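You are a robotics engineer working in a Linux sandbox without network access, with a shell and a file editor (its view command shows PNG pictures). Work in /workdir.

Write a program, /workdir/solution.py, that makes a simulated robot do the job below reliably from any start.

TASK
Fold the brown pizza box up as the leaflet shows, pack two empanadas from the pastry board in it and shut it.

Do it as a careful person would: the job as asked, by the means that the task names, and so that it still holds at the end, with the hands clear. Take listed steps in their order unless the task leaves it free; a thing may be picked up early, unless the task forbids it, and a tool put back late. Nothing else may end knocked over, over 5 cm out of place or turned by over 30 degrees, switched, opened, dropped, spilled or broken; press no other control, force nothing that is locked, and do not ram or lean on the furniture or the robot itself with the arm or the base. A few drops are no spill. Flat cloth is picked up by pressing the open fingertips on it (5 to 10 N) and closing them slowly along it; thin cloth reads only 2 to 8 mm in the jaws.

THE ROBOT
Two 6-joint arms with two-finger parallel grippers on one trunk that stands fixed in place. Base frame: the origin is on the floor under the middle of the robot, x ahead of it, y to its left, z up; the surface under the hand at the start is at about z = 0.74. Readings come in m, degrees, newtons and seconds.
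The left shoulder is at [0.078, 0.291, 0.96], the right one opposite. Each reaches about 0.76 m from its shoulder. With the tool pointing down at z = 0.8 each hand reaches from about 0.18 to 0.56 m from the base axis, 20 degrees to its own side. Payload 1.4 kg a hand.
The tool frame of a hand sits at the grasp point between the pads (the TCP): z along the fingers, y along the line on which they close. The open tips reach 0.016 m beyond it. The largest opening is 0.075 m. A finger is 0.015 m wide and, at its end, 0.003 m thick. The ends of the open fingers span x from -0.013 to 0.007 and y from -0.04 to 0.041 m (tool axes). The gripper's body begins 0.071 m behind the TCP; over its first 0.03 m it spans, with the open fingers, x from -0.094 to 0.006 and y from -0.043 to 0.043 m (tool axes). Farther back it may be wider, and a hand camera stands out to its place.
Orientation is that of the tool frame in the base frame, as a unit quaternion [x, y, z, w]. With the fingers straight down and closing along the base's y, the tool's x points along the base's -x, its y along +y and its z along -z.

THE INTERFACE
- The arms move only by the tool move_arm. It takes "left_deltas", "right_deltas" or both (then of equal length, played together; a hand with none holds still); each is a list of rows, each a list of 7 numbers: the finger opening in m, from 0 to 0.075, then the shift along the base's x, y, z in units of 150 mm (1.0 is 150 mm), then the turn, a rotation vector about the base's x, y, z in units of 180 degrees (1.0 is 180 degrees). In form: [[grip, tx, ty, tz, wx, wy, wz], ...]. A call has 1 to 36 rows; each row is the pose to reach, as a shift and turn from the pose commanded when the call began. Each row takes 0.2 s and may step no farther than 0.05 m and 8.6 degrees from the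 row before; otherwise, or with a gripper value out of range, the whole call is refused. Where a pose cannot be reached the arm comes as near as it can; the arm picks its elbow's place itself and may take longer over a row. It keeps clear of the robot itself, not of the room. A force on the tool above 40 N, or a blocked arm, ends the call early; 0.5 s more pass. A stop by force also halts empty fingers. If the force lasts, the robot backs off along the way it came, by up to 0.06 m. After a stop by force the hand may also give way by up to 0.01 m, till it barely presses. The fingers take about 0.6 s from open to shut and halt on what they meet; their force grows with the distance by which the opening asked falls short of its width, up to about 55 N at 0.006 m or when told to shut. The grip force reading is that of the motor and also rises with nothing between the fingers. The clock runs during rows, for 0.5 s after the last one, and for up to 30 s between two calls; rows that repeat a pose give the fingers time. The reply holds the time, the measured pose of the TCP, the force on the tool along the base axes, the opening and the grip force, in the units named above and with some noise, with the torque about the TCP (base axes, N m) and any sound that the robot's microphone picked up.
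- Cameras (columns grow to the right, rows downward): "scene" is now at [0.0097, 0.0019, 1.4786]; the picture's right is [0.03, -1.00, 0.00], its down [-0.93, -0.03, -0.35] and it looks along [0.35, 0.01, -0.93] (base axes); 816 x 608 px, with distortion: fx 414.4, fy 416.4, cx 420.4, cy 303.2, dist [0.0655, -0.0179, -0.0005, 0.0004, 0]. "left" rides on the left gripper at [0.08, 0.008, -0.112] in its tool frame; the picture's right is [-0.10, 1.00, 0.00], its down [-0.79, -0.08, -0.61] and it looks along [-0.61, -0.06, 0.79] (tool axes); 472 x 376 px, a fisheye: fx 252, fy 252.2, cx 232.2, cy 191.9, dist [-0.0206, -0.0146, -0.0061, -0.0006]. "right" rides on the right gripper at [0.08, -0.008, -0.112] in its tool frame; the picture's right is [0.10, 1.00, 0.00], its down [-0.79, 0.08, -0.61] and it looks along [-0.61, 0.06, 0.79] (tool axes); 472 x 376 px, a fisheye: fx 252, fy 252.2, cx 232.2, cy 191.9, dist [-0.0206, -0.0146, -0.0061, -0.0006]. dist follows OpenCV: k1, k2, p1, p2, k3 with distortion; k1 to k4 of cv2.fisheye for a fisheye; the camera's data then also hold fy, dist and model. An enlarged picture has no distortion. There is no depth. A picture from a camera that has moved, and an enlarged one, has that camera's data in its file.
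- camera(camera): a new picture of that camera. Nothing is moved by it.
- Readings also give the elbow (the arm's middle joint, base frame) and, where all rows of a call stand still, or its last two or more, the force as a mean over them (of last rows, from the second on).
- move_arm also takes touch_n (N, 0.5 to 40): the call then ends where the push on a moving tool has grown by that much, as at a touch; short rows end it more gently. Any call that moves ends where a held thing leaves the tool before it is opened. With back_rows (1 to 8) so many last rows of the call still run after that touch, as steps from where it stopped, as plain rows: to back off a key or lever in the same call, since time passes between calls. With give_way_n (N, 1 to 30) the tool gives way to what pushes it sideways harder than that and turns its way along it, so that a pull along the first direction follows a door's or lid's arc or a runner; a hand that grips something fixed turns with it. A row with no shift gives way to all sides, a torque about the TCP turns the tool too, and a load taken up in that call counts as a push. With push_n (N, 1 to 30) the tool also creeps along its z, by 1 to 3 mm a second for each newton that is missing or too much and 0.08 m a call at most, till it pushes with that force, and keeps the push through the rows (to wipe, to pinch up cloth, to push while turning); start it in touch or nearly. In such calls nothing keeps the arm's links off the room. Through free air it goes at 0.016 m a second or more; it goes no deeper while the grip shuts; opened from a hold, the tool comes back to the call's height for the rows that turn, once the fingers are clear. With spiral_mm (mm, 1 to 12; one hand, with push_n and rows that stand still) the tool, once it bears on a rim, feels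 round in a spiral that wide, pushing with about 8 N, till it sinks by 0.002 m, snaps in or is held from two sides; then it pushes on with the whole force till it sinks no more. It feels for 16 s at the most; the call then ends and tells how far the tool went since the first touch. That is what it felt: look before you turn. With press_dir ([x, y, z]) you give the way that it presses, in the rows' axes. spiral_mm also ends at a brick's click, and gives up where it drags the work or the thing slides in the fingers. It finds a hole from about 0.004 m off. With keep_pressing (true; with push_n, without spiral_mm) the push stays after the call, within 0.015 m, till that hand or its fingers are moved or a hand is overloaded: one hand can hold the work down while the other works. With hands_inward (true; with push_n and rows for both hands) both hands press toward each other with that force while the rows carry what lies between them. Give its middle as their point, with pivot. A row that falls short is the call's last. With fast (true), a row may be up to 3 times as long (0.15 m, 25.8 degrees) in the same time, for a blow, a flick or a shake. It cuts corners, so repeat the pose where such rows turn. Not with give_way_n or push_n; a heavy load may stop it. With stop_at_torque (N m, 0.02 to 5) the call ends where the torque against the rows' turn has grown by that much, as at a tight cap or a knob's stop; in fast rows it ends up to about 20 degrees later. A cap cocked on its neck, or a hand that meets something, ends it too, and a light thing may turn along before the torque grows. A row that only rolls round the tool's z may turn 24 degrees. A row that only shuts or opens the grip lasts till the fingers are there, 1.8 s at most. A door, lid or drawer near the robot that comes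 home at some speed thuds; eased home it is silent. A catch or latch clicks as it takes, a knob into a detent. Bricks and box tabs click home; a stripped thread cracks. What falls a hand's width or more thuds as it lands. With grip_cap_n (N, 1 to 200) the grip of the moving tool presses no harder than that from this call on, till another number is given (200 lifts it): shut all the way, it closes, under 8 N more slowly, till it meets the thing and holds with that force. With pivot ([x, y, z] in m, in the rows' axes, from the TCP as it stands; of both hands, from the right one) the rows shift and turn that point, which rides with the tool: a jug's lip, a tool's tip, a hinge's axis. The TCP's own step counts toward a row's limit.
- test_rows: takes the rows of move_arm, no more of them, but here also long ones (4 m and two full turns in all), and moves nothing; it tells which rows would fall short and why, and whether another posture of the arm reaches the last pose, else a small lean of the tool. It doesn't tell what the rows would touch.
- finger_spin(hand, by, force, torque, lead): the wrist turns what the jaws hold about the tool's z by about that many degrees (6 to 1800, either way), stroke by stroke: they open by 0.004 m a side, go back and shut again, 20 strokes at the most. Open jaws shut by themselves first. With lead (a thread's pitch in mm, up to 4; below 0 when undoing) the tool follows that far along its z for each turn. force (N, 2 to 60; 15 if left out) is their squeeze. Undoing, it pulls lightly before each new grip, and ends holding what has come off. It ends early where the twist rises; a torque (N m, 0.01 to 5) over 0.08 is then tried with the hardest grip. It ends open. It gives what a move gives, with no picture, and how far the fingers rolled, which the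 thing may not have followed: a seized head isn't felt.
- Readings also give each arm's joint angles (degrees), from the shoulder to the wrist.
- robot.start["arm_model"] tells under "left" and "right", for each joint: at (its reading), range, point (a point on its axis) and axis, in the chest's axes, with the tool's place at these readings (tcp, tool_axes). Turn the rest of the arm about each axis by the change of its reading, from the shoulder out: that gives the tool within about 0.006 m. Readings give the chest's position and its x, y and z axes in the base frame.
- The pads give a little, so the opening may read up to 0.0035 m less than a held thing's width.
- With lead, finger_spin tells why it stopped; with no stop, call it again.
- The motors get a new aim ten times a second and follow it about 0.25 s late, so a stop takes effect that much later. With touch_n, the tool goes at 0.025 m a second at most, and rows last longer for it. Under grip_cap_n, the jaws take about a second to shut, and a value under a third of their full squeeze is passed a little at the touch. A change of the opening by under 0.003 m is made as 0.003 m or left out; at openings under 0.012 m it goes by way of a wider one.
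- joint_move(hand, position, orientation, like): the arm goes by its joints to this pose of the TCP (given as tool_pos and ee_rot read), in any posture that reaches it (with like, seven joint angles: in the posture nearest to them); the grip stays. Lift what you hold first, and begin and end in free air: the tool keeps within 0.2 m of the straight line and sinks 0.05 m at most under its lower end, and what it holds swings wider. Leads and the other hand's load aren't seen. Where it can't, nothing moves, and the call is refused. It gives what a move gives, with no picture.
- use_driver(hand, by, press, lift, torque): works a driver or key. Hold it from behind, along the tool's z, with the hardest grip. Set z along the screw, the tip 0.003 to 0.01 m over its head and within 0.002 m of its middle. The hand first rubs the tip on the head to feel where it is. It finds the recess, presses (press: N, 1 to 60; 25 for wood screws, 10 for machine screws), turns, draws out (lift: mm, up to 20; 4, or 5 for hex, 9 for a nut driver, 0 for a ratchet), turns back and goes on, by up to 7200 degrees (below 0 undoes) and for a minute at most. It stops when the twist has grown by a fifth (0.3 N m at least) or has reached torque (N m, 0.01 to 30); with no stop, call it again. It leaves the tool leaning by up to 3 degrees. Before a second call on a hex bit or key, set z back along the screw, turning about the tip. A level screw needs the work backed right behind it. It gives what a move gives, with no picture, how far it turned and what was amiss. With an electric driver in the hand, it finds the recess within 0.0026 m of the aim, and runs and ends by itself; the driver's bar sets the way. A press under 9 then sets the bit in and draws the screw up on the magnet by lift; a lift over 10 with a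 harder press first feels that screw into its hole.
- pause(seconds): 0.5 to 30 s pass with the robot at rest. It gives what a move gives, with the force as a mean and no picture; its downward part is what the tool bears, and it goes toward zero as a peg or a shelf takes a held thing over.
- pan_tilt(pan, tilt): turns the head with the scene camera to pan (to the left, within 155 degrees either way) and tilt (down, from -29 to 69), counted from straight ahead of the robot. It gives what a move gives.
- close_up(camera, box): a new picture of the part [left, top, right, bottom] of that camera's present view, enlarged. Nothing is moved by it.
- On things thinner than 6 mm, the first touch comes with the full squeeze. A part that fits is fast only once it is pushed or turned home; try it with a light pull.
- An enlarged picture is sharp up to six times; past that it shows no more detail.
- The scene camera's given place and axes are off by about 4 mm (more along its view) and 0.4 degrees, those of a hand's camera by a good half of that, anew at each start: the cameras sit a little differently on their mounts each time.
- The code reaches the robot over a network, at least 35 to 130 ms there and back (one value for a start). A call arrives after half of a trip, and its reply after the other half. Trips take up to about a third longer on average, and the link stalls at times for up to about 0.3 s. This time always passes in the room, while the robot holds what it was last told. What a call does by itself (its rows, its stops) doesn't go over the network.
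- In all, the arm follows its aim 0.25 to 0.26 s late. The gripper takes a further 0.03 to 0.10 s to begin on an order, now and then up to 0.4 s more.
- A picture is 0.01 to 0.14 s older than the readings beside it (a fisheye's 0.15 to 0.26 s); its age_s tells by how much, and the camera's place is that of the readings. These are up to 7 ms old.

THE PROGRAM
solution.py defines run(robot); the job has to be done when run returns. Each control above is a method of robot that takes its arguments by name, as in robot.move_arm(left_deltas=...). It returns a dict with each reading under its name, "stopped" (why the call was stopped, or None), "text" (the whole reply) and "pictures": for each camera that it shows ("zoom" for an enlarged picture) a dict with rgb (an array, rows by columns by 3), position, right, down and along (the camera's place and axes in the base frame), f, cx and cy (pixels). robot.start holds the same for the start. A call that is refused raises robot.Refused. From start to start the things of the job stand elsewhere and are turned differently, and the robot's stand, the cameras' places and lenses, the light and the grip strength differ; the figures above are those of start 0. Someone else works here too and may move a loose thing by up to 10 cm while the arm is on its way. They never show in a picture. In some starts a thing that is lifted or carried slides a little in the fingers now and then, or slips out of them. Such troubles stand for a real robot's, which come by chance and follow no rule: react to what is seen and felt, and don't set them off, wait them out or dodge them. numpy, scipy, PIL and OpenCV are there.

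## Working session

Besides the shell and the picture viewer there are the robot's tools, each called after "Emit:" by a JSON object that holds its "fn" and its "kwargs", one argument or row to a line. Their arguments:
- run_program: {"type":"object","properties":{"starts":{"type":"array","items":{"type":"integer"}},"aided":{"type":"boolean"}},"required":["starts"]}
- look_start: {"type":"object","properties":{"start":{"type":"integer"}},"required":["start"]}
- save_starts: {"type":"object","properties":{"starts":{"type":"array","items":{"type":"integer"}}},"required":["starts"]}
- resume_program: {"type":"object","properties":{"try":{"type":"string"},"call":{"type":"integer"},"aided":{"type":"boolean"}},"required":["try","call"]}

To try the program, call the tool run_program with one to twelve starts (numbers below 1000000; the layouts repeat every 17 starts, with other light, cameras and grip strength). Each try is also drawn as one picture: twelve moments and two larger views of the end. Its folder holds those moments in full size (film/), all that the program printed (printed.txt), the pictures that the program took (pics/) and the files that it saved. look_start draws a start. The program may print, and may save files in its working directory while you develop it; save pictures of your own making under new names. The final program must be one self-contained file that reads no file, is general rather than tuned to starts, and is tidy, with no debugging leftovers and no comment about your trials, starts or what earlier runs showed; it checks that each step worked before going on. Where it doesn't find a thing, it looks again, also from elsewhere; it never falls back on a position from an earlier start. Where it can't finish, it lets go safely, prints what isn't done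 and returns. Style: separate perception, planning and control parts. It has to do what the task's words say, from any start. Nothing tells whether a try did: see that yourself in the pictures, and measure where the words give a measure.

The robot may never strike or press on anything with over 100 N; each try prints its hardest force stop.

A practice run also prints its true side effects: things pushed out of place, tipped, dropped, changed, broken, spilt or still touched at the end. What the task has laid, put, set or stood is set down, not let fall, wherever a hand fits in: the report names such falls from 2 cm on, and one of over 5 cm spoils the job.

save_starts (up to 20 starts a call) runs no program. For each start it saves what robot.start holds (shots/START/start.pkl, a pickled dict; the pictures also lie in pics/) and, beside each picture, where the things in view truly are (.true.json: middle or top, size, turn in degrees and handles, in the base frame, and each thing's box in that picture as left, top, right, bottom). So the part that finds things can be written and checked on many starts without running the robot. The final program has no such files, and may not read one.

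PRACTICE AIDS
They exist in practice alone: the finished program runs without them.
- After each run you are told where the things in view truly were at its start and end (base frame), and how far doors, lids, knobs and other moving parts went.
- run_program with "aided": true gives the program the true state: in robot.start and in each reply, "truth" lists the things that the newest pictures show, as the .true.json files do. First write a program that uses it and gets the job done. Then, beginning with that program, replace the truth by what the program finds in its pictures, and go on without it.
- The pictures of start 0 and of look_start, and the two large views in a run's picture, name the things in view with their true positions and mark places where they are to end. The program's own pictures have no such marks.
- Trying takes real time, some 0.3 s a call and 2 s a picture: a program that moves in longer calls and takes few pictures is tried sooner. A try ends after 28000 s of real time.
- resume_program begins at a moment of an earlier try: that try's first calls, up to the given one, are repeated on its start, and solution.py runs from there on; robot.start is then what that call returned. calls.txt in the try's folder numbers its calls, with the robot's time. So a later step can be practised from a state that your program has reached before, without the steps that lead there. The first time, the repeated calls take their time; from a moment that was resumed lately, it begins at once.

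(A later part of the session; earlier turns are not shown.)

View /workdir/pics/s.png

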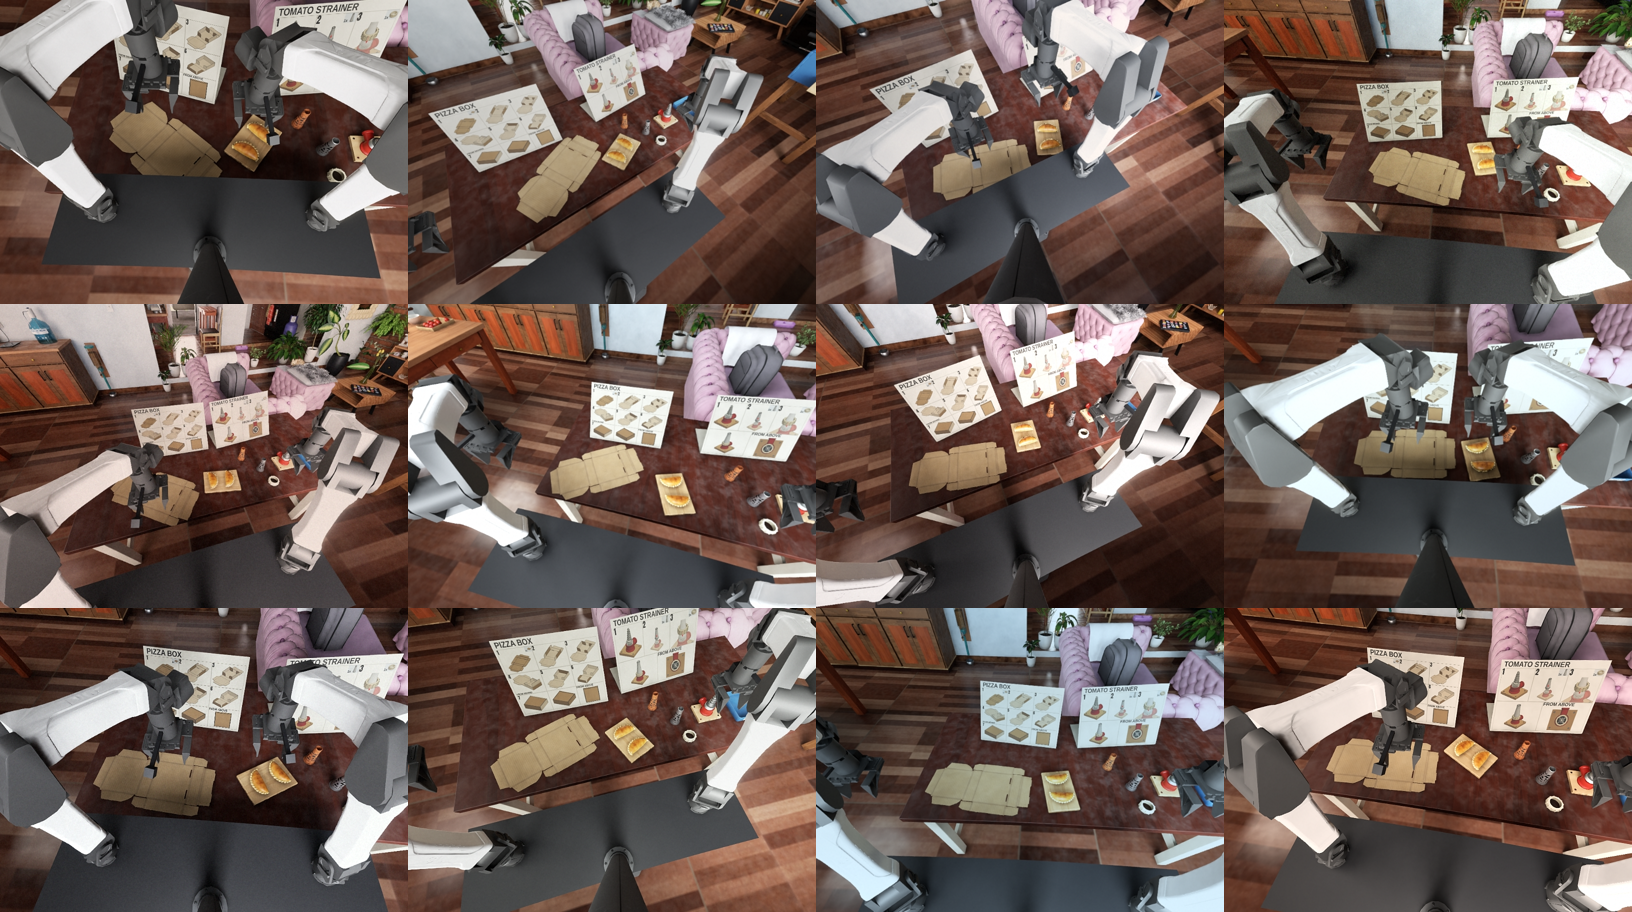

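```bash
cd /workdir/dev; for f in e30 e32 e33 e34 e41 e42 e43 e45 e46 e47 e48 e49 e50; do echo "## $f"; cat $f.py; done
```

```text
## e30
def front(b):
    W=[(c0,(c,lu,lv),Front(b,b.aim(c,lu,lv)).keys()) for c0,c,lu,lv in leans((180,),(-25,-12,0),(0,),180)]
    f=Front(b,b.aim(*station(b,('right',W),holds(b,'left',[(0,35),(0,50)],24),24,lambda w:Front(b,b.aim(*w)).at(-182,85,0,0))))
    sync(b,'right'); f.roll(); b.zoom(b.W(0,-60,20),50)
    f.go('shut',[f.over(180,9,0,4)[:2]+(-1,4)],grip_cap_n=20); b.zoom(b.W(0,-60,20),50)
    f.go('open',[f.at(-73,20,40,0,3),f.at(-73,90,40,0)],grip_cap_n=200); b.look('right'); log(b.angles()); b.save('front')
def run(robot):
    b=Bot.load(robot,'/workdir/runs/009_start16/ck_cal.pkl')
    for c,n,L,cam,nm in (((0,-123),(0,-1),44.6,180,'inner wall'),((81.5,0),(1,0),43.2,90,'right side'),((77.3,200),(1,0),34.7,90,'right lid wing'),((0,262.5),(0,1),33.8,180,'lid flap'),((-77.3,200),(-1,0),34.7,90,'left lid wing'),((-81.5,20),(-1,0),43.2,90,'left side')):
        f=Flap(b,'left',c,n,L,b.aim(cam,0,0)); f.part=nm; f.first(tmax=30 if nm=='inner wall' else 26)
    transit(b,'left',b.at((0,330,150),b.aim(130))); sync(b,P=(0,100,20)); b.save('six')
## e32
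def run(robot):
    b=Bot.load(robot,'/workdir/runs/037_start16/ck_six.pkl')
    side(b,1,9); side(b,-1,14); lift(b,'left'); sync(b,'left'); b.save('sides')
    for su in (1,-1): ear(b,su,1)
    for su in (1,-1): w=ear(b,su,-1); repush(b,su,w)
    b.save('ears'); front(b)
## e33
def front(b):
    W=[(c0,(c,lu,lv),Front(b,b.aim(c,lu,lv)).keys()) for c0,c,lu,lv in leans((180,),(-25,-12,0),(0,),180)]
    f=Front(b,b.aim(*station(b,('right',W),holds(b,'left',[(0,35),(0,50)],24),24,lambda w:Front(b,b.aim(*w)).at(-182,85,0,0))))
    sync(b,'right'); b.save('prefront'); f.roll(); b.save('rolled')
    f.go('down',[f.at(-72,14,18,0,3,(0,-4)),f.at(-72,7,18,0,3,(0,-5))]); b.hzoom('right',b.W(0,-70,10),90)
    for cap in (12,20,30,45):
        f.go(f'shut{cap}',[f.at(-73,7,10,0,6,cmd=-1)],grip_cap_n=cap)
        if 'click' in b.last['text']: break
    b.hzoom('right',b.W(0,-70,10),90)
    f.go('open',[f.at(-73,8,40,0,3),f.at(-73,90,40,0)],grip_cap_n=200); b.look('right'); log(b.angles()); b.save('front')
def run(robot):
    b=Bot.load(robot,'/workdir/runs/039_start16/ck_169.pkl')
    w=ear(b,-1,-1,start=-48); repush(b,-1,w)
    b.save('ears'); front(b)
## e34
def run(robot):
    b=Bot.load(robot,'/workdir/runs/040_start16/ck_202.pkl'); b.n=203; log(robot.start['text'][:1500])
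    for h in b.h.values(): h.read(robot.start)
    h=b.h['right']; h.cp,h.cR=h.p.copy(),h.R.copy(); h.qd=h.link(); h.W=np.zeros(6); h.g=h.open
    f=Front(b,b.aim(180,-12,0)); b.hzoom('right',b.W(0,-70,10),110); b.call('pause',seconds=0.5); log(b.last['text'][:300])
    f.go('down',[f.at(-72,14,18,0,3,(0,-4)),f.at(-72,7,18,0,3,(0,-5))]); b.hzoom('right',b.W(0,-70,10),110)
    for cap in (12,20,30,45):
        f.go(f'shut{cap}',[f.at(-73,7,10,0,6,cmd=-1)],grip_cap_n=cap)
        if 'click' in b.last['text']: break
    b.hzoom('right',b.W(0,-70,10),110)
    f.go('open',[f.at(-73,8,40,0,3),f.at(-73,90,40,0)],grip_cap_n=200); b.look('right'); log(b.angles()); b.save('front')
## e41
def run(robot):
    b=Bot.load(robot,'/workdir/runs/047_start16/ck_215.pkl')
    f=Front(b,b.aim(180,-12,0)); vw=-80.7; R=b.h['left'].goal()[1]
    for F in (3,6):
        b.move(left=[b.at((-52,-72,6),R,n=4,F=(0,-F,0))]); b.rep('push','left')
    for N in (10,12,14,17,20,24,28):
        f.go(f'press{N}',[f.at(vw+2,46,0,0,3,(2,-N))]); log(b.angles()[-22:])
        if 'click' in b.last['text']: break
    b.hzoom('right',b.W(0,-76,46),40)
    b.move(left=[b.at((-52,-68,6),R,n=3),b.at((-52,-60,26),R),b.at((-52,-50,120),R)]); log(b.angles())
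    f.go('up',[f.at(vw+2,47,0,0,3),f.at(vw,100,0,0)]); b.look('right'); log(b.angles()); b.save('front')
## e42
def run(robot):
    b=Bot.load(robot,'/workdir/runs/044_start16/ck_above.pkl')
    f=Front(b,b.aim(180,-12,0)); R=b.h['left'].goal()[1]
    f.go('ease',[f.at(-73,15,10,0,5,(0,-6),cmd=-1)],grip_cap_n=8)
    b.move(left=[b.at((-68,-77,58),R,n=3)]); b.rep('above','left'); b.hzoom('left',b.W(-66,-73,46),40)
    for N in (2,6,10,14,18,22,26):
        b.move(left=[b.at((-68,-77,47),R,n=3,F=(0,0,-N))]); b.rep(f'top{N}','left')
        if N==6: b.hzoom('left',b.W(-66,-73,46),40)
        if 'click' in b.last['text']: break
    b.move(left=[b.at((-68,-77,48),R,n=3),b.at((-68,-65,68),R),b.at((-68,-30,80),R)]); b.rep('off','left')
    f.go('open',[f.at(-73,15,10,0,2,cmd=-1),f.at(-73,15,16,0,4)]); f.go('open',[f.at(-73,15,30,0,4)]); b.hzoom('right',b.W(0,-70,10),110); b.save('open')
## e43
def tipat(f,H,ph,r,N,T,n=2,t=0,d=0,g=0):
    c,k=cs(ph); return f.at(H[0]-r*c-2*k,H[1]+r*k-1.5*c-d,g,1,n,(N*c+T*k,-N*k+T*c),t)
def run(robot):
    b=Bot.load(robot,'/workdir/runs/040_start16/ck_prefront.pkl'); f=Front(b,b.aim(180,-12,0)); H=(-121,3); G=(-76.5,1.5)
    b.move(right=[f.at(-182,9,0,0)]); b.settle('right',n=1)
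    f.go('down',[f.at(-182,0,0,0,3,(0,-1)),f.at(-171,0,0,0,3,(2,-1)),f.at(-171,0,0,0,3,(6,0))],0)
    f.go('in',[tipat(f,H,p,48,6,2.4,d=5) for p in (17,27,37)],0)
    f.go('in',[f.at(-150,24,0,0,2,(5,-1)),f.at(-138,22,0,0,2,(4,-1)),f.at(-124,20,0,0,2,(3.5,-1))],0)
    for p,T in ((110,5),(130,6),(150,7),(165,8),(175,10)): f.go(f'a{p}',[tipat(f,H,p,18,0,T,3)],0)
    b.hzoom('right',b.W(0,-110,10),70)
    f.go('off',[tipat(f,H,p,19,0,T,2) for p,T in ((150,3),(120,1),(90,0))]+[f.at(-145,18,0,0,3)],0); b.hzoom('right',b.W(0,-110,10),70); b.save('creased')
    f.go('down',[f.at(-140,8,0,0,4,t=16),f.at(-134,0,0,0,3,(0,-1),16),f.at(-123,0,0,0,3,(2,-1),16),f.at(-123,0,0,0,3,(6,0),16)],0)
    for ps in ((8,16),(26,38),(52,68),(84,)): f.go(f'b{ps[-1]}',[tipat(f,G,p,45,6*max(0,1-p/60),3.2,2,16,2) for p in ps],0)
    f.go('off',[tipat(f,G,60,43,0,0,3,12),f.at(-118,34,0,0,2,t=8),f.at(-112,62,0,0,3)],0); b.save('raised')
    f.go('over',[f.at(-80,62,50,1,4)]+[tipat(f,G,p,60,0,2.5,g=50) for p in (100,114,126)])
    for ps,g,T in ((100,50,4),(120,46,5),(140,36,4),(160,26,3)): f.go(f'ps{ps}',[f.over(ps,g,T,3)])
    b.save('rolled'); f.go('shut',[f.at(-73,14,10,0,8,(0,-4),cmd=-1)],grip_cap_n=35); b.hzoom('right',b.W(0,-70,10),110)
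    f.go('open',[f.at(-73,14,20,0,4)]); f.go('open',[f.at(-73,14,34,0,4)]);  b.hzoom('right',b.W(0,-70,10),110); b.save('open')
## e45
def run(robot):
    b=Bot.load(robot,'/workdir/runs/059_start16/ck_ajar.pkl'); s=Lid(b,b.aim(180)); f=Front(b,b.aim(180,-10,0))
    s.go('low',[s.at(280,8,t=-8),s.at(278,0,3,(0,-1),-8),s.at(268,0,3,(-1,-1),-8),s.at(268,0,3,(-3.5,0),-8)])
    for A in ((7,12),(18,25,32),(42,52,62),(72,80)): s.go(f'rim{A[-1]}',[s.rim(p,min(25,11+p*.2),3.5*max(0,min(1,(80-p)/40)),2,min(0,p/8-8)) for p in A]); b.zoom(b.W(0,150,50),70)
    b.save('up'); f.go('open',[f.at(-73,33,24,0,3),f.at(-73,62,24,0),f.at(-120,62,0,0,t=25),f.at(-100,36,0,0,t=45),f.at(-81,36,0,0,t=45)],0,grip_cap_n=200); sync(b,P=(0,60,60))
    s.go('rim90',[s.rim(90)]); s.go('al72',[s.over(a) for a in (82,72)]); b.save('over')
    for A,pull in (((62,52),0),((42,34,26),.5),((20,15),1.5),((11,),1.5),((7,),1),((2,),0)):
        s.go(f'al{A[-1]}',[s.over(a,pull=pull,n=3) for a in A])
        if A[-1]==52: b.move(right=[f.at(-110,50,0,0,t=45),f.at(-190,70,0,0,t=35)]); b.look('right')
    b.look('right'); b.save('down')
    for N in (4,8,14): s.go(f'press{N}',[s.over(0,N,n=4)])
    b.look('right'); s.go('off',[s.over(0,0,n=2),s.over(6,0,n=3),s.over(14,0,n=3),s.over(30,0,n=3)]); b.look('right'); b.save('shut')
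## e46
def wing_at(b,su,R,ph,g,n=None,T=0,cmd=None,l=146,up=22):
    c,k=cs(ph); return b.at((77.3*su,76.5+l*c-up*k,1.5+l*k+up*c-8),R,g*MM,0,n,(0,T*c-(.7*k if T else 0),T*k+(.7*c if T else 0)),cmd)
def raise_lid(b):
    W=[(c0+(su>0)*.5,(su,c),[wing_at(b,su,b.aim(c),p,10) for p in (0,50,98)]) for su in (-1,1) for c0,c in ((0,90),(1,270))]
    H=('right',[(abs(lv+30)/20+abs(c-180)/100,(0,-15,c,lu,lv),[b.at((0,-15,3),b.aim(c,lu,lv),F=(0,0,-15))]) for c in (180,) for lu in (0,-15) for lv in (-25,-35,-42)])
    su,c=station(b,('left',W),H,15,lambda w:b.at((77.3*w[0],222,80),b.aim(w[1]),0.028)); R=b.aim(c); s=Lid(b,R)
    s.go('down',[wing_at(b,su,R,0,28)]); s.go('shut',[wing_at(b,su,R,0,6,8,cmd=-1)],grip_cap_n=10)
    for A in ((6,14,24,34),(46,58,70),(80,90,98)): s.go(f'up{A[-1]}',[wing_at(b,su,R,p,6,2,1.5,-1) for p in A]); b.zoom(b.W(0,100,60),90)
    s.go('back',[wing_at(b,su,R,p,6,2,T,-1) for p,T in ((88,1),(76,.5),(64,0),(54,0))])
    s.go('open',[wing_at(b,su,R,54,24,4)],grip_cap_n=200); p=b.h['left'].goal()[0]; s.go('off',[(p+[0,0,0.03],R),(p+b.B@[0,-0.0,0.06],R),(p+b.B@[-0.06,0.04,0.06],R)])
    lift(b,'right'); sync(b,P=(0,100,60))
def run(robot):
    b=Bot.load(robot,'/workdir/runs/058_start16/ck_wings.pkl')
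    f=Flap(b,'left',(77.3,200),(1,0),34.7,b.aim(90,0,0)); f.part='right lid wing'; f.curl(34,172); sync(b,P=(0,100,0)); b.save('wings')
    raise_lid(b); b.save('raised'); tow(b,-65)
    b.look('scene'); b.zoom([0.37,-0.16,0.76],60)
    es=sorted([t for t in b.last['truth'] if t['name']=='empanada'],key=lambda t:-t['centre'][1])
    for e,u in zip(es,(32,-32)):
        pick(b,e,'right',rot('z',e['yaw']%180)@rot('y',-24)@DOWN); place(b,'right',(u,3),b.aim(270,0,-24))
    sync(b,P=(0,60,60)); b.save('packed'); shut(b)
def shut(b):
    s=Lid(b,b.aim(180)); f=Front(b,b.aim(180,-10,0))
    transit(b,'right',f.at(-110,85,0,0,t=45)); f.go('stop',[f.at(-100,38,0,0,t=45),f.at(-81,36,0,0,t=45)],0)
    transit(b,'left',s.at(200,215)); s.go('behind',[s.at(255,180),s.at(245,90)])
    for A in ((38,50,62),(72,82,90)): s.go(f'rim{A[-1]}',[s.rim(p) for p in A])
    b.zoom(b.W(0,60,60),90); s.go('al72',[s.over(a) for a in (82,72)]); b.zoom(b.W(0,60,60),90); b.save('over')
    for A,pull in (((62,52),0),((42,34,26),.5),((20,15),1.5),((11,),1.5),((7,),1),((2,),0)):
        s.go(f'al{A[-1]}',[s.over(a,pull=pull,n=3) for a in A])
        if A[-1]==52: b.move(right=[f.at(-110,50,0,0,t=45),f.at(-190,70,0,0,t=35)]); b.look('right')
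        if A[-1]==15: b.look('right')
    b.look('right'); b.save('down')
    for N in (4,8,14): s.go(f'press{N}',[s.over(0,N,n=4)])
    b.look('right'); s.go('off',[s.over(0,0,n=2),s.over(6,0,n=3),s.over(14,0,n=3),s.over(30,0,n=3)]); b.look('right'); b.save('shut')
## e47
def run(robot):
    b=Bot.load(robot,'/workdir/runs/062_start16/ck_453.pkl'); s=Lid(b,b.aim(180)); f=Front(b,b.aim(180,-10,0))
    s.go('land',[s.over(13,1.5,n=3)])
    f.go('near',[f.at(-110,60,0,0,t=45),f.at(-85,55,0,0,t=45)],0); b.settle('right',n=1)
    for v,F in ((-72,1),(-68,2),(-66,3)):
        f.go('nudge',[f.at(v,55,0,0,4,(F,0),t=45)],0); s.go('lid',[s.over(11,1.5,pull=-F*.3,n=3)])
        if now(b,'lid')>78: break
    b.look('right'); s.go('al8',[s.over(7,2,n=3)])
    f.go('away',[f.at(-100,60,0,0,t=45),f.at(-150,80,0,0,t=35)],0); b.save('in')
    s.go('al2',[s.over(2,2,n=3)]); b.look('right')
    for N in (3,6,10,16):
        s.go(f'press{N}',[s.over(0,N,n=4)])
        if 'click' in b.last['text']: break
    b.look('right'); s.go('off',[s.over(0,0,n=2),s.over(6,0,n=3),s.over(14,0,n=3),s.over(30,0,n=3)]); b.look('right'); b.call('pause',seconds=10); sync(b,P=(0,0,40)); b.save('shut')
## e48
def run(robot):
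    b=Bot.load(robot,'/workdir/runs/056_start16/ck_wings.pkl')
    for c,n,L,cam,nm in (((-77.3,200),(-1,0),34.7,90,'left lid wing'),((77.3,200),(1,0),34.7,90,'right lid wing'),((0,262.5),(0,1),33.8,180,'lid flap')):
        for i in range(5):
            sync(b,P=(0,200,0)); res=now(b,nm); f=Flap(b,'left',c,n,L,b.aim(cam,0,0)); f.part=nm
            if res>(85 if 'flap' in nm else 39): break
            if res<9: f.first(tmax=26)
            else: f.curl(res,176 if 'flap' in nm else 100)
            if 'DRY' in globals(): break
    b.save('wings'); raise_lid(b); b.save('raised'); tow(b,0.385,0.08,5)
    b.look('scene'); b.zoom([0.37,-0.16,0.76],60)
    es=sorted([t for t in b.last['truth'] if t['name']=='empanada'],key=lambda t:-t['centre'][1])
    for e,u in zip(es,(32,-32)):
        pick(b,e,'right',rot('z',e['yaw']%180)@rot('y',-24)@DOWN); place(b,'right',(u,3),b.aim(270,0,-24))
    park(b,'right'); sync(b,P=(0,60,60)); b.save('packed'); shut(b); home(b)
## e49
import re
def run(robot):
    b=Bot.load(robot,'/workdir/runs/009_start16/ck_cal.pkl')
    for name,y,cam,lean in (('right',0.0,180,0),('right',-0.1,180,0),('right',0.0,270,12),('right',0.1,270,12),('left',0.1,90,12),('right',0.0,270,25)):
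        h=b.h[name]; R=rot('y',-lean)@rot('z',cam-180)@DOWN; out=''
        for z in (0.745,0.77,0.80,0.83,0.86,0.89,0.92):
            rows=[[0.]+((np.array([x,y,z])-R@tip()-h.cp)/0.15).tolist()+(rvec(R@h.cR.T)/np.pi).tolist() for x in np.arange(0.33,0.05,-0.01)]
            t=robot.test_rows(**{name+'_deltas':rows})['text']
            if z==0.80 and y==0: log(t[:600])
            m=re.search(r'row (\d+)',t); k=int(m.group(1)) if m else 99
            out+=f' {z}:{0.33-0.01*(k-2):.2f}'+('B' if 'body' in t[:300] or 'itself' in t[:300] else '')
        log(name,y,cam,lean,out)
## e50
def run(robot):
    b=Bot.load(robot,'/workdir/runs/069_start16/ck_ajar.pkl'); home(b)
```

```bash
cd /workdir/runs; head -c 2500 037*/log.txt; echo ......; grep -v TEXT 039*/log.txt | cut -c1-200 | head -90
```

```text
25 sync [387. 152. 740.] -6.0  |[0 0 1]-6,0
30 down A-25,-2.6 B49,-5.1 o74/0 =0 bx0
31 shut A-23,0.9 B49,-0.7 o71/7 =0 bx2
32  50 t29 g65 A-26,0.8 B26,27.8 o58/8 =28 bx1
33 rel A-23,7.7 B52,20.9 o75/0 =8 bx-1
37 sync [388. 153. 740.] -6.0 IW=8.2 WT=3.0 |[0 0 2]-6,0
42 down A-31,-2.1 B43,-7.3 o74/0 =0 bx0
43 shut A-18,0.5 B42,-0.3 o60/5 =3 bx2
44  40 t26 g57 A-19,-1.8 B-12,0.9 o7/0 =7 bx2
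45 rel A-13,7.4 B62,19.5 o75/0 =7 bx2
49 sync [390. 152. 740.] -6.0 RS=6.9 |[0 0 2]-6,0
54 down A-37,-3.8 B37,-8.5 o74/0 =0 bx0
55 shut A-31,0.7 B33,-0.5 o64/9 =3 bx1
56  50 t24 g58 A-36,-2.0 B-0,12.1 o38/0 =5 bx1
57 rel A-23,9.8 B51,21.7 o75/0 =5 bx1
61 sync [391. 151. 740.] -6.0 RLW=5.1 |[0 0 2]-6,0
64 down A-31,-0.0 B43,-1.9 o74/0 =0 bx0
65 shut A-30,1.3 B39,0.2 o69/10 =2 bx1
66  50 t22 g63 A-35,1.6 B20,22.7 o59/9 =46 bx1
67 rel A-33,7.4 B41,17.2 o75/0 =18 bx-1
71 sync [392. 150. 740.] -6.0 LF=18.2 RLW=5.1 |[0 0 2]-6,0
75 down A-20,-3.3 B55,-3.4 o74/0 =0 bx0
76 shut A-22,-3.5 B44,-2.4 o66/9 =1 bx1
77  50 t24 g60 A-36,0.7 B15,22.0 o55/9 =46 bx1
78 rel A-28,9.5 B47,20.0 o75/0 =18 bx2
82 sync [390. 150. 740.] -6.0 IW=8.2 LLW=18.1 RS=6.9 WT=3.0 |[0 0 2]-6,0
84 down A-15,-2.7 B59,-3.6 o74/0 =0 bx0
85 shut A-12,-2.3 B53,-1.1 o65/6 =3 bx3
86  43 t26 g61 A-24,1.3 B16,19.3 o43/0 =14 bx1
87 rel A-19,8.3 B56,20.0 o75/0 =14 bx2
91 sync [388. 150. 740.] -6.0 LLW=18.1 LF=18.2 RLW=5.1 |[0 0 1]-6,0
CHECKPOINT six call 91
......
choose 24 ((10, 90, 0, 0), (-20, -15, 270, -20, -25)) 46
98 down 41,2 F-5.5,-1.0 =8 bx0,0,-6
99 up34 40,14 F-7.0,0.1 =25 bx0,0,-6
100 up58 33,24 F-5.7,1.2 =38 bx0,0,-6
101 up70 28,30 F-4.6,1.2 =50 bx0,0,-6
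102  57>83 T3.9 13,38 F-4.2,-0.5 =72 bx0,0,-6
103  78>104 T4.2 -5,40 F-3.9,-3.1 =96 bx0,0,-6
104  102>128 T4.3 -20,31 F-3.2,-3.8 =124 bx0,0,-6
105 flat -26,27 F-3.0,-5.6 =135 bx0,0,-6
107 N8 -26,25 F-1.6,-10.6 =138 bx0,0,-6
108 N11 -28,24 F-2.5,-13.0 =140 bx0,0,-6
109 N14 -30,22 F-3.4,-15.4 =143 bx0,0,-6
110 N17 -31,20 F-4.4,-17.6 =145 bx0,0,-6
111 N20 -33,19 F-5.2,-20.1 =147 bx0,0,-6
112 leave 20,82 F-0.4,-0.9 =85 bx0,0,-6
choose 22 ((40, 90, 0, 15), (20, -40, 230, 0, -25)) 106
121 down 43,2 F-6.1,-2.3 =14 bx1,0,-6
122 up34 40,11 F-5.9,3.1 =27 bx1,0,-6
123 up58 33,22 F-4.3,2.7 =46 bx1,0,-6
124 up70 29,26 F-4.0,2.4 =53 bx1,0,-6
125  55>81 T3.9 13,34 F-4.8,-1.6 =77 bx1,0,-6
126  78>104 T4.0 -6,35 F-4.3,-2.4 =102 bx1,0,-6
127  105>131 T4.0 -18,27 F-3.2,-1.9 =131 bx1,0,-6
128 flat -21,24 F-3.8,-4.8 =138 bx1,0,-6
130 N8 -22,21 F-3.2,-12.0 =143 bx1,0,-6
131 N11 -23,20 F-3.8,-13.9 =145 bx1,0,-6
132 N14 -24,19 F-4.2,-15.6 =148 bx2,0,-6
133 N17 -25,17 F-4.6,-16.5 =152 bx2,0,-6
134 leave 13,79 F0.4,0.1 =87 bx2,0,-6
136 sync [390. 150. 740.] -6.0 IW=8.2 LBE=-29.9 LFE=-29.8 LLW=18.1 LS=87.2 RBE=-11.2 RFE=-11.2 RS=84.9 WT=3.0 |[0 0 1]-6,0
CHECKPOINT sides call 136
choose 34 ((270, 0, 0), (0, -95, 180, -20, -25)) 26
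144 right back ear l tip[27.3 75.5 11.9] goal[36 77 11] F[ 1.3 -1.5 -1. ] o0/39 IW=8.2 LBE=-29.9 LFE=-29.8 LS=87.2 RBE=86.0 RFE=-11.2 RLW=5.1 RS=82.7 WT=3.0 |[0 0 2]-6,0
145 right back ear l tip[69.  24.3 13.1] goal[68 30 11] F[ 0.7  1.  -0. ] o0/39 IW=8.2 LBE=-29.9 LFE=-29.8 LS=87.2 RBE=166.9 RFE=-11.2 RLW=5.1 RS=67.7 WT=3.0 |[0 0 2]-6,0
IW=8.2 LBE=-29.9 LFE=-29.8 LS=87.2 RBE=87.4 RFE=-11.2 RLW=5.1 RS=68.3 WT=3.0 |[0 0 2]-6,0
choose 18 ((270, 0, 0), (0, -95, 230, 0, -25)) 5
154 left back ear l tip[-31.7  80.1  11.4] goal[-37  78  11] F[-0.6 -1.8  0.1] o0/39 IW=8.2 LBE=89.5 LFE=-29.8 LLW=18.0 LS=85.5 RBE=87.4 RFE=-11.2 RS=68.3 WT=3.0 |[0 1 2]-6,0
155 left back ear l tip[-73.7  29.6  11.9] goal[-68  30  11] F[-0.4  0.  -0.4] o0/39 IW=8.2 LBE=170.9 LFE=-29.8 LLW=18.0 LS=80.8 RBE=87.4 RFE=-11.2 RS=68.3 WT=3.0 |[0 1 2]-6,0
IW=8.2 LBE=87.7 LFE=-29.8 LLW=18.0 LS=80.8 RBE=87.4 RFE=-11.2 RS=68.3 WT=3.0 |[0 1 2]-6,0
choose 39 ((125, -10, -12), (0, 95, 135, 0, 25)) 57
165 right front ear r tip[ 33.6 -75.7  11.2] goal[ 36 -78  11] F[0.4 1.  0.1] o0/42 IW=8.2 LBE=87.6 LFE=-29.8 LS=80.8 RBE=87.4 RFE=92.6 RLW=5.1 RS=84.5 WT=3.0 |[0 1 1]-6,0
166 right front ear r tip[ 71.4 -28.6  14.8] goal[ 68 -30  11] F[ 0.7 -0.2 -0.3] o0/42 IW=8.2 LBE=87.6 LLW=18.0 LS=80.8 RBE=87.4 RFE=171.6 RLW=5.1 RS=78.5 WT=3.0 |[0 1 1]-6,0
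IW=8.2 LBE=87.6 LLW=18.0 LS=80.8 RBE=87.4 RFE=87.9 RLW=5.1 RS=75.2 WT=3.0 |[0 1 1]-6,0
168 push r tip[ 84.3 -36.7  33.4] goal[ 83 -35  32] F[-3.   0.8 -0.6] o0/42 IW=8.2 LBE=87.6 LLW=18.0 LS=80.8 RBE=87.4 RFE=87.9 RLW=5.1 RS=92.1 WT=3.0 |[0 1 1]-6,0
IW=8.2 LBE=87.6 LLW=18.0 LS=80.8 RBE=87.4 RFE=87.9 RLW=5.1 RS=85.4 WT=3.0 |[0 1 1]-6,0
choose 32 ((125, 22, -12), (0, 95, 135, 0, 10)) 70
178 left front ear r tip[-36.3 -75.4   9. ] goal[-37 -78  11] F[-0.2 -1.1  1.5] o0/42 IW=8.2 LBE=87.6 LFE=-29.8 LS=80.8 RBE=87.4 RFE=87.9 RLW=5.1 RS=85.4 WT=3.0 |[0 1 1]-6,0
179 left front ear r tip[-72.8 -29.3   9.8] goal[-68 -30  11] F[-0.3 -1.4  1. ] o0/42 IW=8.2 LBE=87.6 LFE=-29.8 LS=80.8 RBE=87.4 RFE=96.2 RLW=5.1 RS=85.4 WT=3.0 |[-1  1  1]-7,0
IW=8.2 LBE=87.6 LFE=-29.8 LS=80.8 RBE=87.4 RFE=87.9 RLW=5.1 RS=85.4 WT=3.0 |[-1  1  1]-7,0
181 push r tip[-102.3  -38.7   38.6] goal[-83 -35  32] F[ 5.6  1.2 -1.5] o0/42 IW=8.2 LBE=87.6 LFE=-29.6 LLW=18.0 LS=92.4 RBE=87.4 RLW=5.1 RS=85.4 WT=3.0 |[-1  1  1]-7,0
IW=8.2 LBE=87.6 LFE=-29.6 LLW=18.0 LS=87.5 RBE=87.4 RLW=5.1 RS=85.4 WT=3.0 |[0 1 1]-6,0
CHECKPOINT ears call 182
choose 19 ((180, -12, 0), (0, 50, 135, -20, 25)) 9
189 sync [389. 151. 740.] -6.0 IW=8.2 LBE=87.6 LFE=-29.6 LS=87.4 RBE=87.4 RFE=87.9 RS=85.4 WT=3.0 |[0 0 1]-6,0
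CHECKPOINT prefront call 189
191 down -169,0 F4.9,0.2 o0/42 =-0 3 8 87 85 -30 88
192 in -160,30 F3.6,1.5 o0/42 =9 12 19 87 85 -30 88
193 up -141,56 F2.7,1.1 o0/43 =27 16 24 87 85 -30 88
194 up -84,76 F1.9,0.0 o0/42 =75 14 21 86 85 -39 88
195 ps20 -71,76 F3.1,0.3 o0/43 =85 15 20 83 85 -43 89
196 ps45 -57,70 F3.2,-1.9 o25/0 =86 33 27 82 85 -43 89
197 ps70 -44,60 F1.5,-3.5 o50/0 =85 55 28 83 85 -43 89
198 ps95 -45,37 F-0.8,-2.0 o50/0 =84 83 28 83 88 -43 89
199 ps120 -48,29 F-1.9,-3.3 o47/1 =85 88 35 83 90 -43 89
200 ps140 -53,26 F-1.8,-3.5 o36/1 =86 87 44 82 90 -45 89
201 ps160 -61,21 F-0.8,-2.1 o24/2 =88 86 67 84 90 -54 89
202 ps175 -67,22 F1.0,-2.7 o15/16 =89 77 90 84 88 -62 90
204 shut -69,22 F0.8,-2.8 o12/17 =89 72 99 84 88 -62 90
206 open -56,89 F0.2,0.1 o40/0 =51 48 52 82 85 -32 88
FW=50.9 IW=51.9 LBE=87.6 LFE=-32.1 LLW=18.0 LS=82.4 RBE=87.4 RLW=5.1 RS=85.4 WT=47.6 |[ 2 -2  1]-5,0
CHECKPOINT front call 207
```

```bash
cd /workdir/runs; head -6 040*/log.txt | cut -c1-170; for r in 053 054 055; do echo "#$r"; sed -n '/^def run/,$p' $r*/solution.py; grep -v "^CHECK" $r*/log.txt | cut -c1-150; done; grep -h "off \[" 009*/log.txt 009*/printed.txt | head -4
```

```text
choose 36 ((135, 22, -12), (0, 95, 135, 0, 10)) 74
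178 left front ear r tip[-48.7 -90.1   6. ] goal[-37 -78  11] F[ 2.   3.1 -1.4] o0/42 IW=6.2 LBE=87.6 LFE=67.8 LS=91.9 RBE=87.4 RFE=87.9 RLW=5.1 RS=85.4 WT=1.5 |[0 1 1]-6
179 left front ear r tip[-58.5 -33.    9.5] goal[-68 -30  11] F[-3.2 -0.4  0.1] o0/42 IW=6.5 LBE=87.6 LFE=149.4 LS=85.3 RBE=87.4 RFE=113.1 RLW=5.1 RS=85.4 WT=2.4 |[-1  1 
IW=6.5 LBE=87.6 LFE=78.7 LS=84.6 RBE=87.4 RFE=87.9 RLW=5.1 RS=84.7 WT=2.4 |[-1  1  1]-7,0
181 push r tip[-107.3  -37.1   38.1] goal[-83 -35  32] F[ 6.9  0.2 -0.8] o0/42 IW=6.6 LBE=87.6 LFE=78.7 LLW=18.0 LS=92.2 RBE=87.4 RLW=5.1 RS=84.7 WT=2.4 |[0 1 1]-7,0
IW=6.6 LBE=87.6 LFE=78.7 LLW=18.0 LS=87.8 RBE=87.4 RLW=5.1 RS=84.7 WT=2.4 |[0 1 1]-6,0
#053
def run(robot):
    b=Bot.load(robot,'/workdir/runs/040_start16/ck_197.pkl'); s=Front(b,b.aim(180,-12,0))
    s.go('ps70',[s.over(70,22,4.5,3)]); v,z=s.go('ps88',[s.over(88,22,4.5,3)])
    g=v+64
    for N in (8,14,20,26): s.go(f'iron{N}',[s.at(v,46,g,1,3,(0,-N))])
    b.save('ironed'); b.hzoom('right',b.W(0,-70,40),110)
    s.go('ease',[s.at(v,50,g,1,3,(0,-3))]); s.go('wide',[s.at(v,50,50,1,4,(0,-3))])
    for ps,g,T,r in ((105,50,5,31),(122,46,5,31),(140,36,5,33),(160,26,4,35)): s.go(f'ps{ps}',[s.over(ps,g,T,3,r)])
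    b.save('rolled'); b.hzoom('right',b.W(0,-70,10),110)
    s.go('shut',[s.at(-68,9,16,1,3,(0,-4)),s.at(-73,9,10,0,8,(0,-6),cmd=-1)],grip_cap_n=20)
    s.go('drag',[s.at(-73,9,10,0,4,(0,-18),cmd=-1)]); b.hzoom('right',b.W(0,-70,10),110); b.save('pinched')
    s.go('open',[s.at(-73,9,20,0,4)]); s.go('open',[s.at(-73,9,34,0,4)]);  b.hzoom('right',b.W(0,-70,10),110); b.save('open')
198 ps70 -50,52 F1.1,-1.5 o22/0 =91 55 27 82 84 98 101
199 ps88 -51,48 F1.0,-3.9 o22/0 =91 59 31 83 84 99 101
200 iron8 -52,49 F0.4,-9.0 o12/0 =89 64 28 84 84 96 96
201 iron14 -52,47 F0.1,-14.2 o12/0 =90 68 25 85 85 97 97
202 iron20 -52,44 F-0.3,-19.3 o12/0 =89 74 24 86 86 96 96
203 iron26 -55,36 F-1.0,-23.2 o12/0 =88 98 29 90 90 90 90
205 ease -59,50 F0.5,-3.4 o12/0 =78 80 18 88 86 89 88
206 wide -50,49 F-0.1,-2.8 o50/0 =80 81 20 88 86 89 88
207 ps105 -50,35 F-1.2,-3.3 o50/0 =82 87 30 90 90 89 89
208 ps122 -52,31 F-1.7,-4.5 o47/0 =83 82 42 90 90 89 89
209 ps140 -60,15 F-2.7,-1.9 o36/0 =88 98 52 90 90 90 90
210 ps160 -60,14 F-2.8,-2.1 o26/2 =88 98 59 90 90 90 90
212 shut -60,12 F0.4,-7.1 o21/16 =89 94 64 90 90 90 90
213 drag -61,9 F0.8,-18.2 o21/16 =89 94 65 90 90 90 90
215 open -60,12 F-0.1,-1.0 o21/9 =88 94 66 90 90 90 90
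216 open -52,11 F-0.2,-0.6 o34/1 =88 94 56 90 90 90 90
#054
def run(robot):
    b=Bot.load(robot,'/workdir/runs/053_start16/ck_210.pkl'); s=Front(b,b.aim(180,-12,0))
    for cap in (20,30,45):
        s.go(f'shut{cap}',[s.at(-73,14,14,0,3,(0,1),cmd=-1),s.at(-73,14,10,0,5,(0,1),cmd=-1)],grip_cap_n=cap)
        if b.h['right'].open<0.0105: break
    b.hzoom('right',b.W(0,-70,10),110); b.save('pinched')
    s.go('open',[s.at(-73,14,20,0,4)]); s.go('open',[s.at(-73,14,34,0,4)]);  b.hzoom('right',b.W(0,-70,10),110); b.save('open')
211 shut20 -61,16 F-0.6,0.6 o20/16 =89 90 70 90 89 90 90
212 shut30 -65,16 F-0.5,0.4 o15/25 =90 74 94 90 88 90 90
213 shut45 -71,16 F-0.2,0.2 o8/41 =90 70 110 90 88 90 90
215 open -63,16 F-0.5,-0.5 o20/0 =90 70 108 90 88 90 90
216 open -55,17 F-0.6,-0.5 o34/0 =90 70 108 90 88 90 90
#055
def run(robot):
    b=Bot.load(robot,'/workdir/runs/054_start16/ck_open.pkl'); s=Front(b,b.aim(180,-12,0))
    s.go('up',[s.at(-73,27,24,0,4)])
    s.go('shut',[s.at(-73,27,10,0,8,cmd=-1)],grip_cap_n=12)
    for N in (12,20,26,32): s.go(f'drag{N}',[s.at(-73,14,10,0,4,(0,-N),cmd=-1)])
    s.go('open',[s.at(-73,10,30,0,5)],grip_cap_n=200); b.save('open')
    s.go('up',[s.at(-73,62,30,0,5),s.at(-71,60,0,0,5)]); b.settle('right',n=1)
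    for N in (4,10,16,22): s.go(f'top{N}',[s.at(-71,47,0,0,4,(0,-N))],0)
    s.go('off',[s.at(-71,70,0,0,5)],0); b.hzoom('right',b.W(0,-70,10),110)
218 up -65,25 F-0.2,0.3 o23/0 =89.7 69.8 108.1 90 88 90 -1
219 shut -70,28 F-0.3,-0.4 o9/22 =90.0 68.9 111.1 90 88 90 -1
220 drag12 -72,22 F1.1,-15.3 o9/23 =90.0 69.7 110.3 90 88 90 -1
TEXT heard: click, click
221 drag20 -73,18 F0.8,-22.0 o9/25 =89.7 80.2 100.3 90 89 90 -1
222 drag26 -75,12 F0.5,-26.3 o9/24 =89.7 80.2 100.3 90 89 90 -1
223 drag32 -75,11 F0.4,-31.8 o9/24 =89.7 80.2 100.2 90 89 90 -1
224 open -64,3 F-0.1,1.4 o30/0 =89.4 80.0 98.9 90 89 90 -1
225 up -75,52 F-0.3,2.2 o0/41 =89.4 80.0 98.9 90 89 90 -1
227 top4 -73,47 F0.2,-4.0 o0/41 =89.5 80.0 98.9 90 89 90 -1
228 top10 -73,44 F-0.1,-9.2 o0/41 =89.5 81.3 98.1 90 89 90 -1
229 top16 -72,41 F-0.4,-14.1 o0/41 =89.2 87.6 92.4 90 89 90 -1
230 top22 -63,1 F-4.3,-6.4 o0/41 =89.3 87.8 91.3 90 89 90 -1
231 off -65,75 F-0.5,-1.0 o0/41 =89.3 87.8 91.3 90 89 90 -1
left off [ 1.  -0.2  0.   0.   2.4  0.3] mount [ 3.   2.5 -2.5] rms [0.8 0.7 0.5 0.4 0.8 1. ] [159, 181, 172, 192]
right off [-0.3  2.  -2.9  3.2  2.  -4.3] mount [4.9 3.1 0.2] rms [0.3 0.6 0.6 0.8 0.7 1.9] [188, 175, 193, 201]
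```

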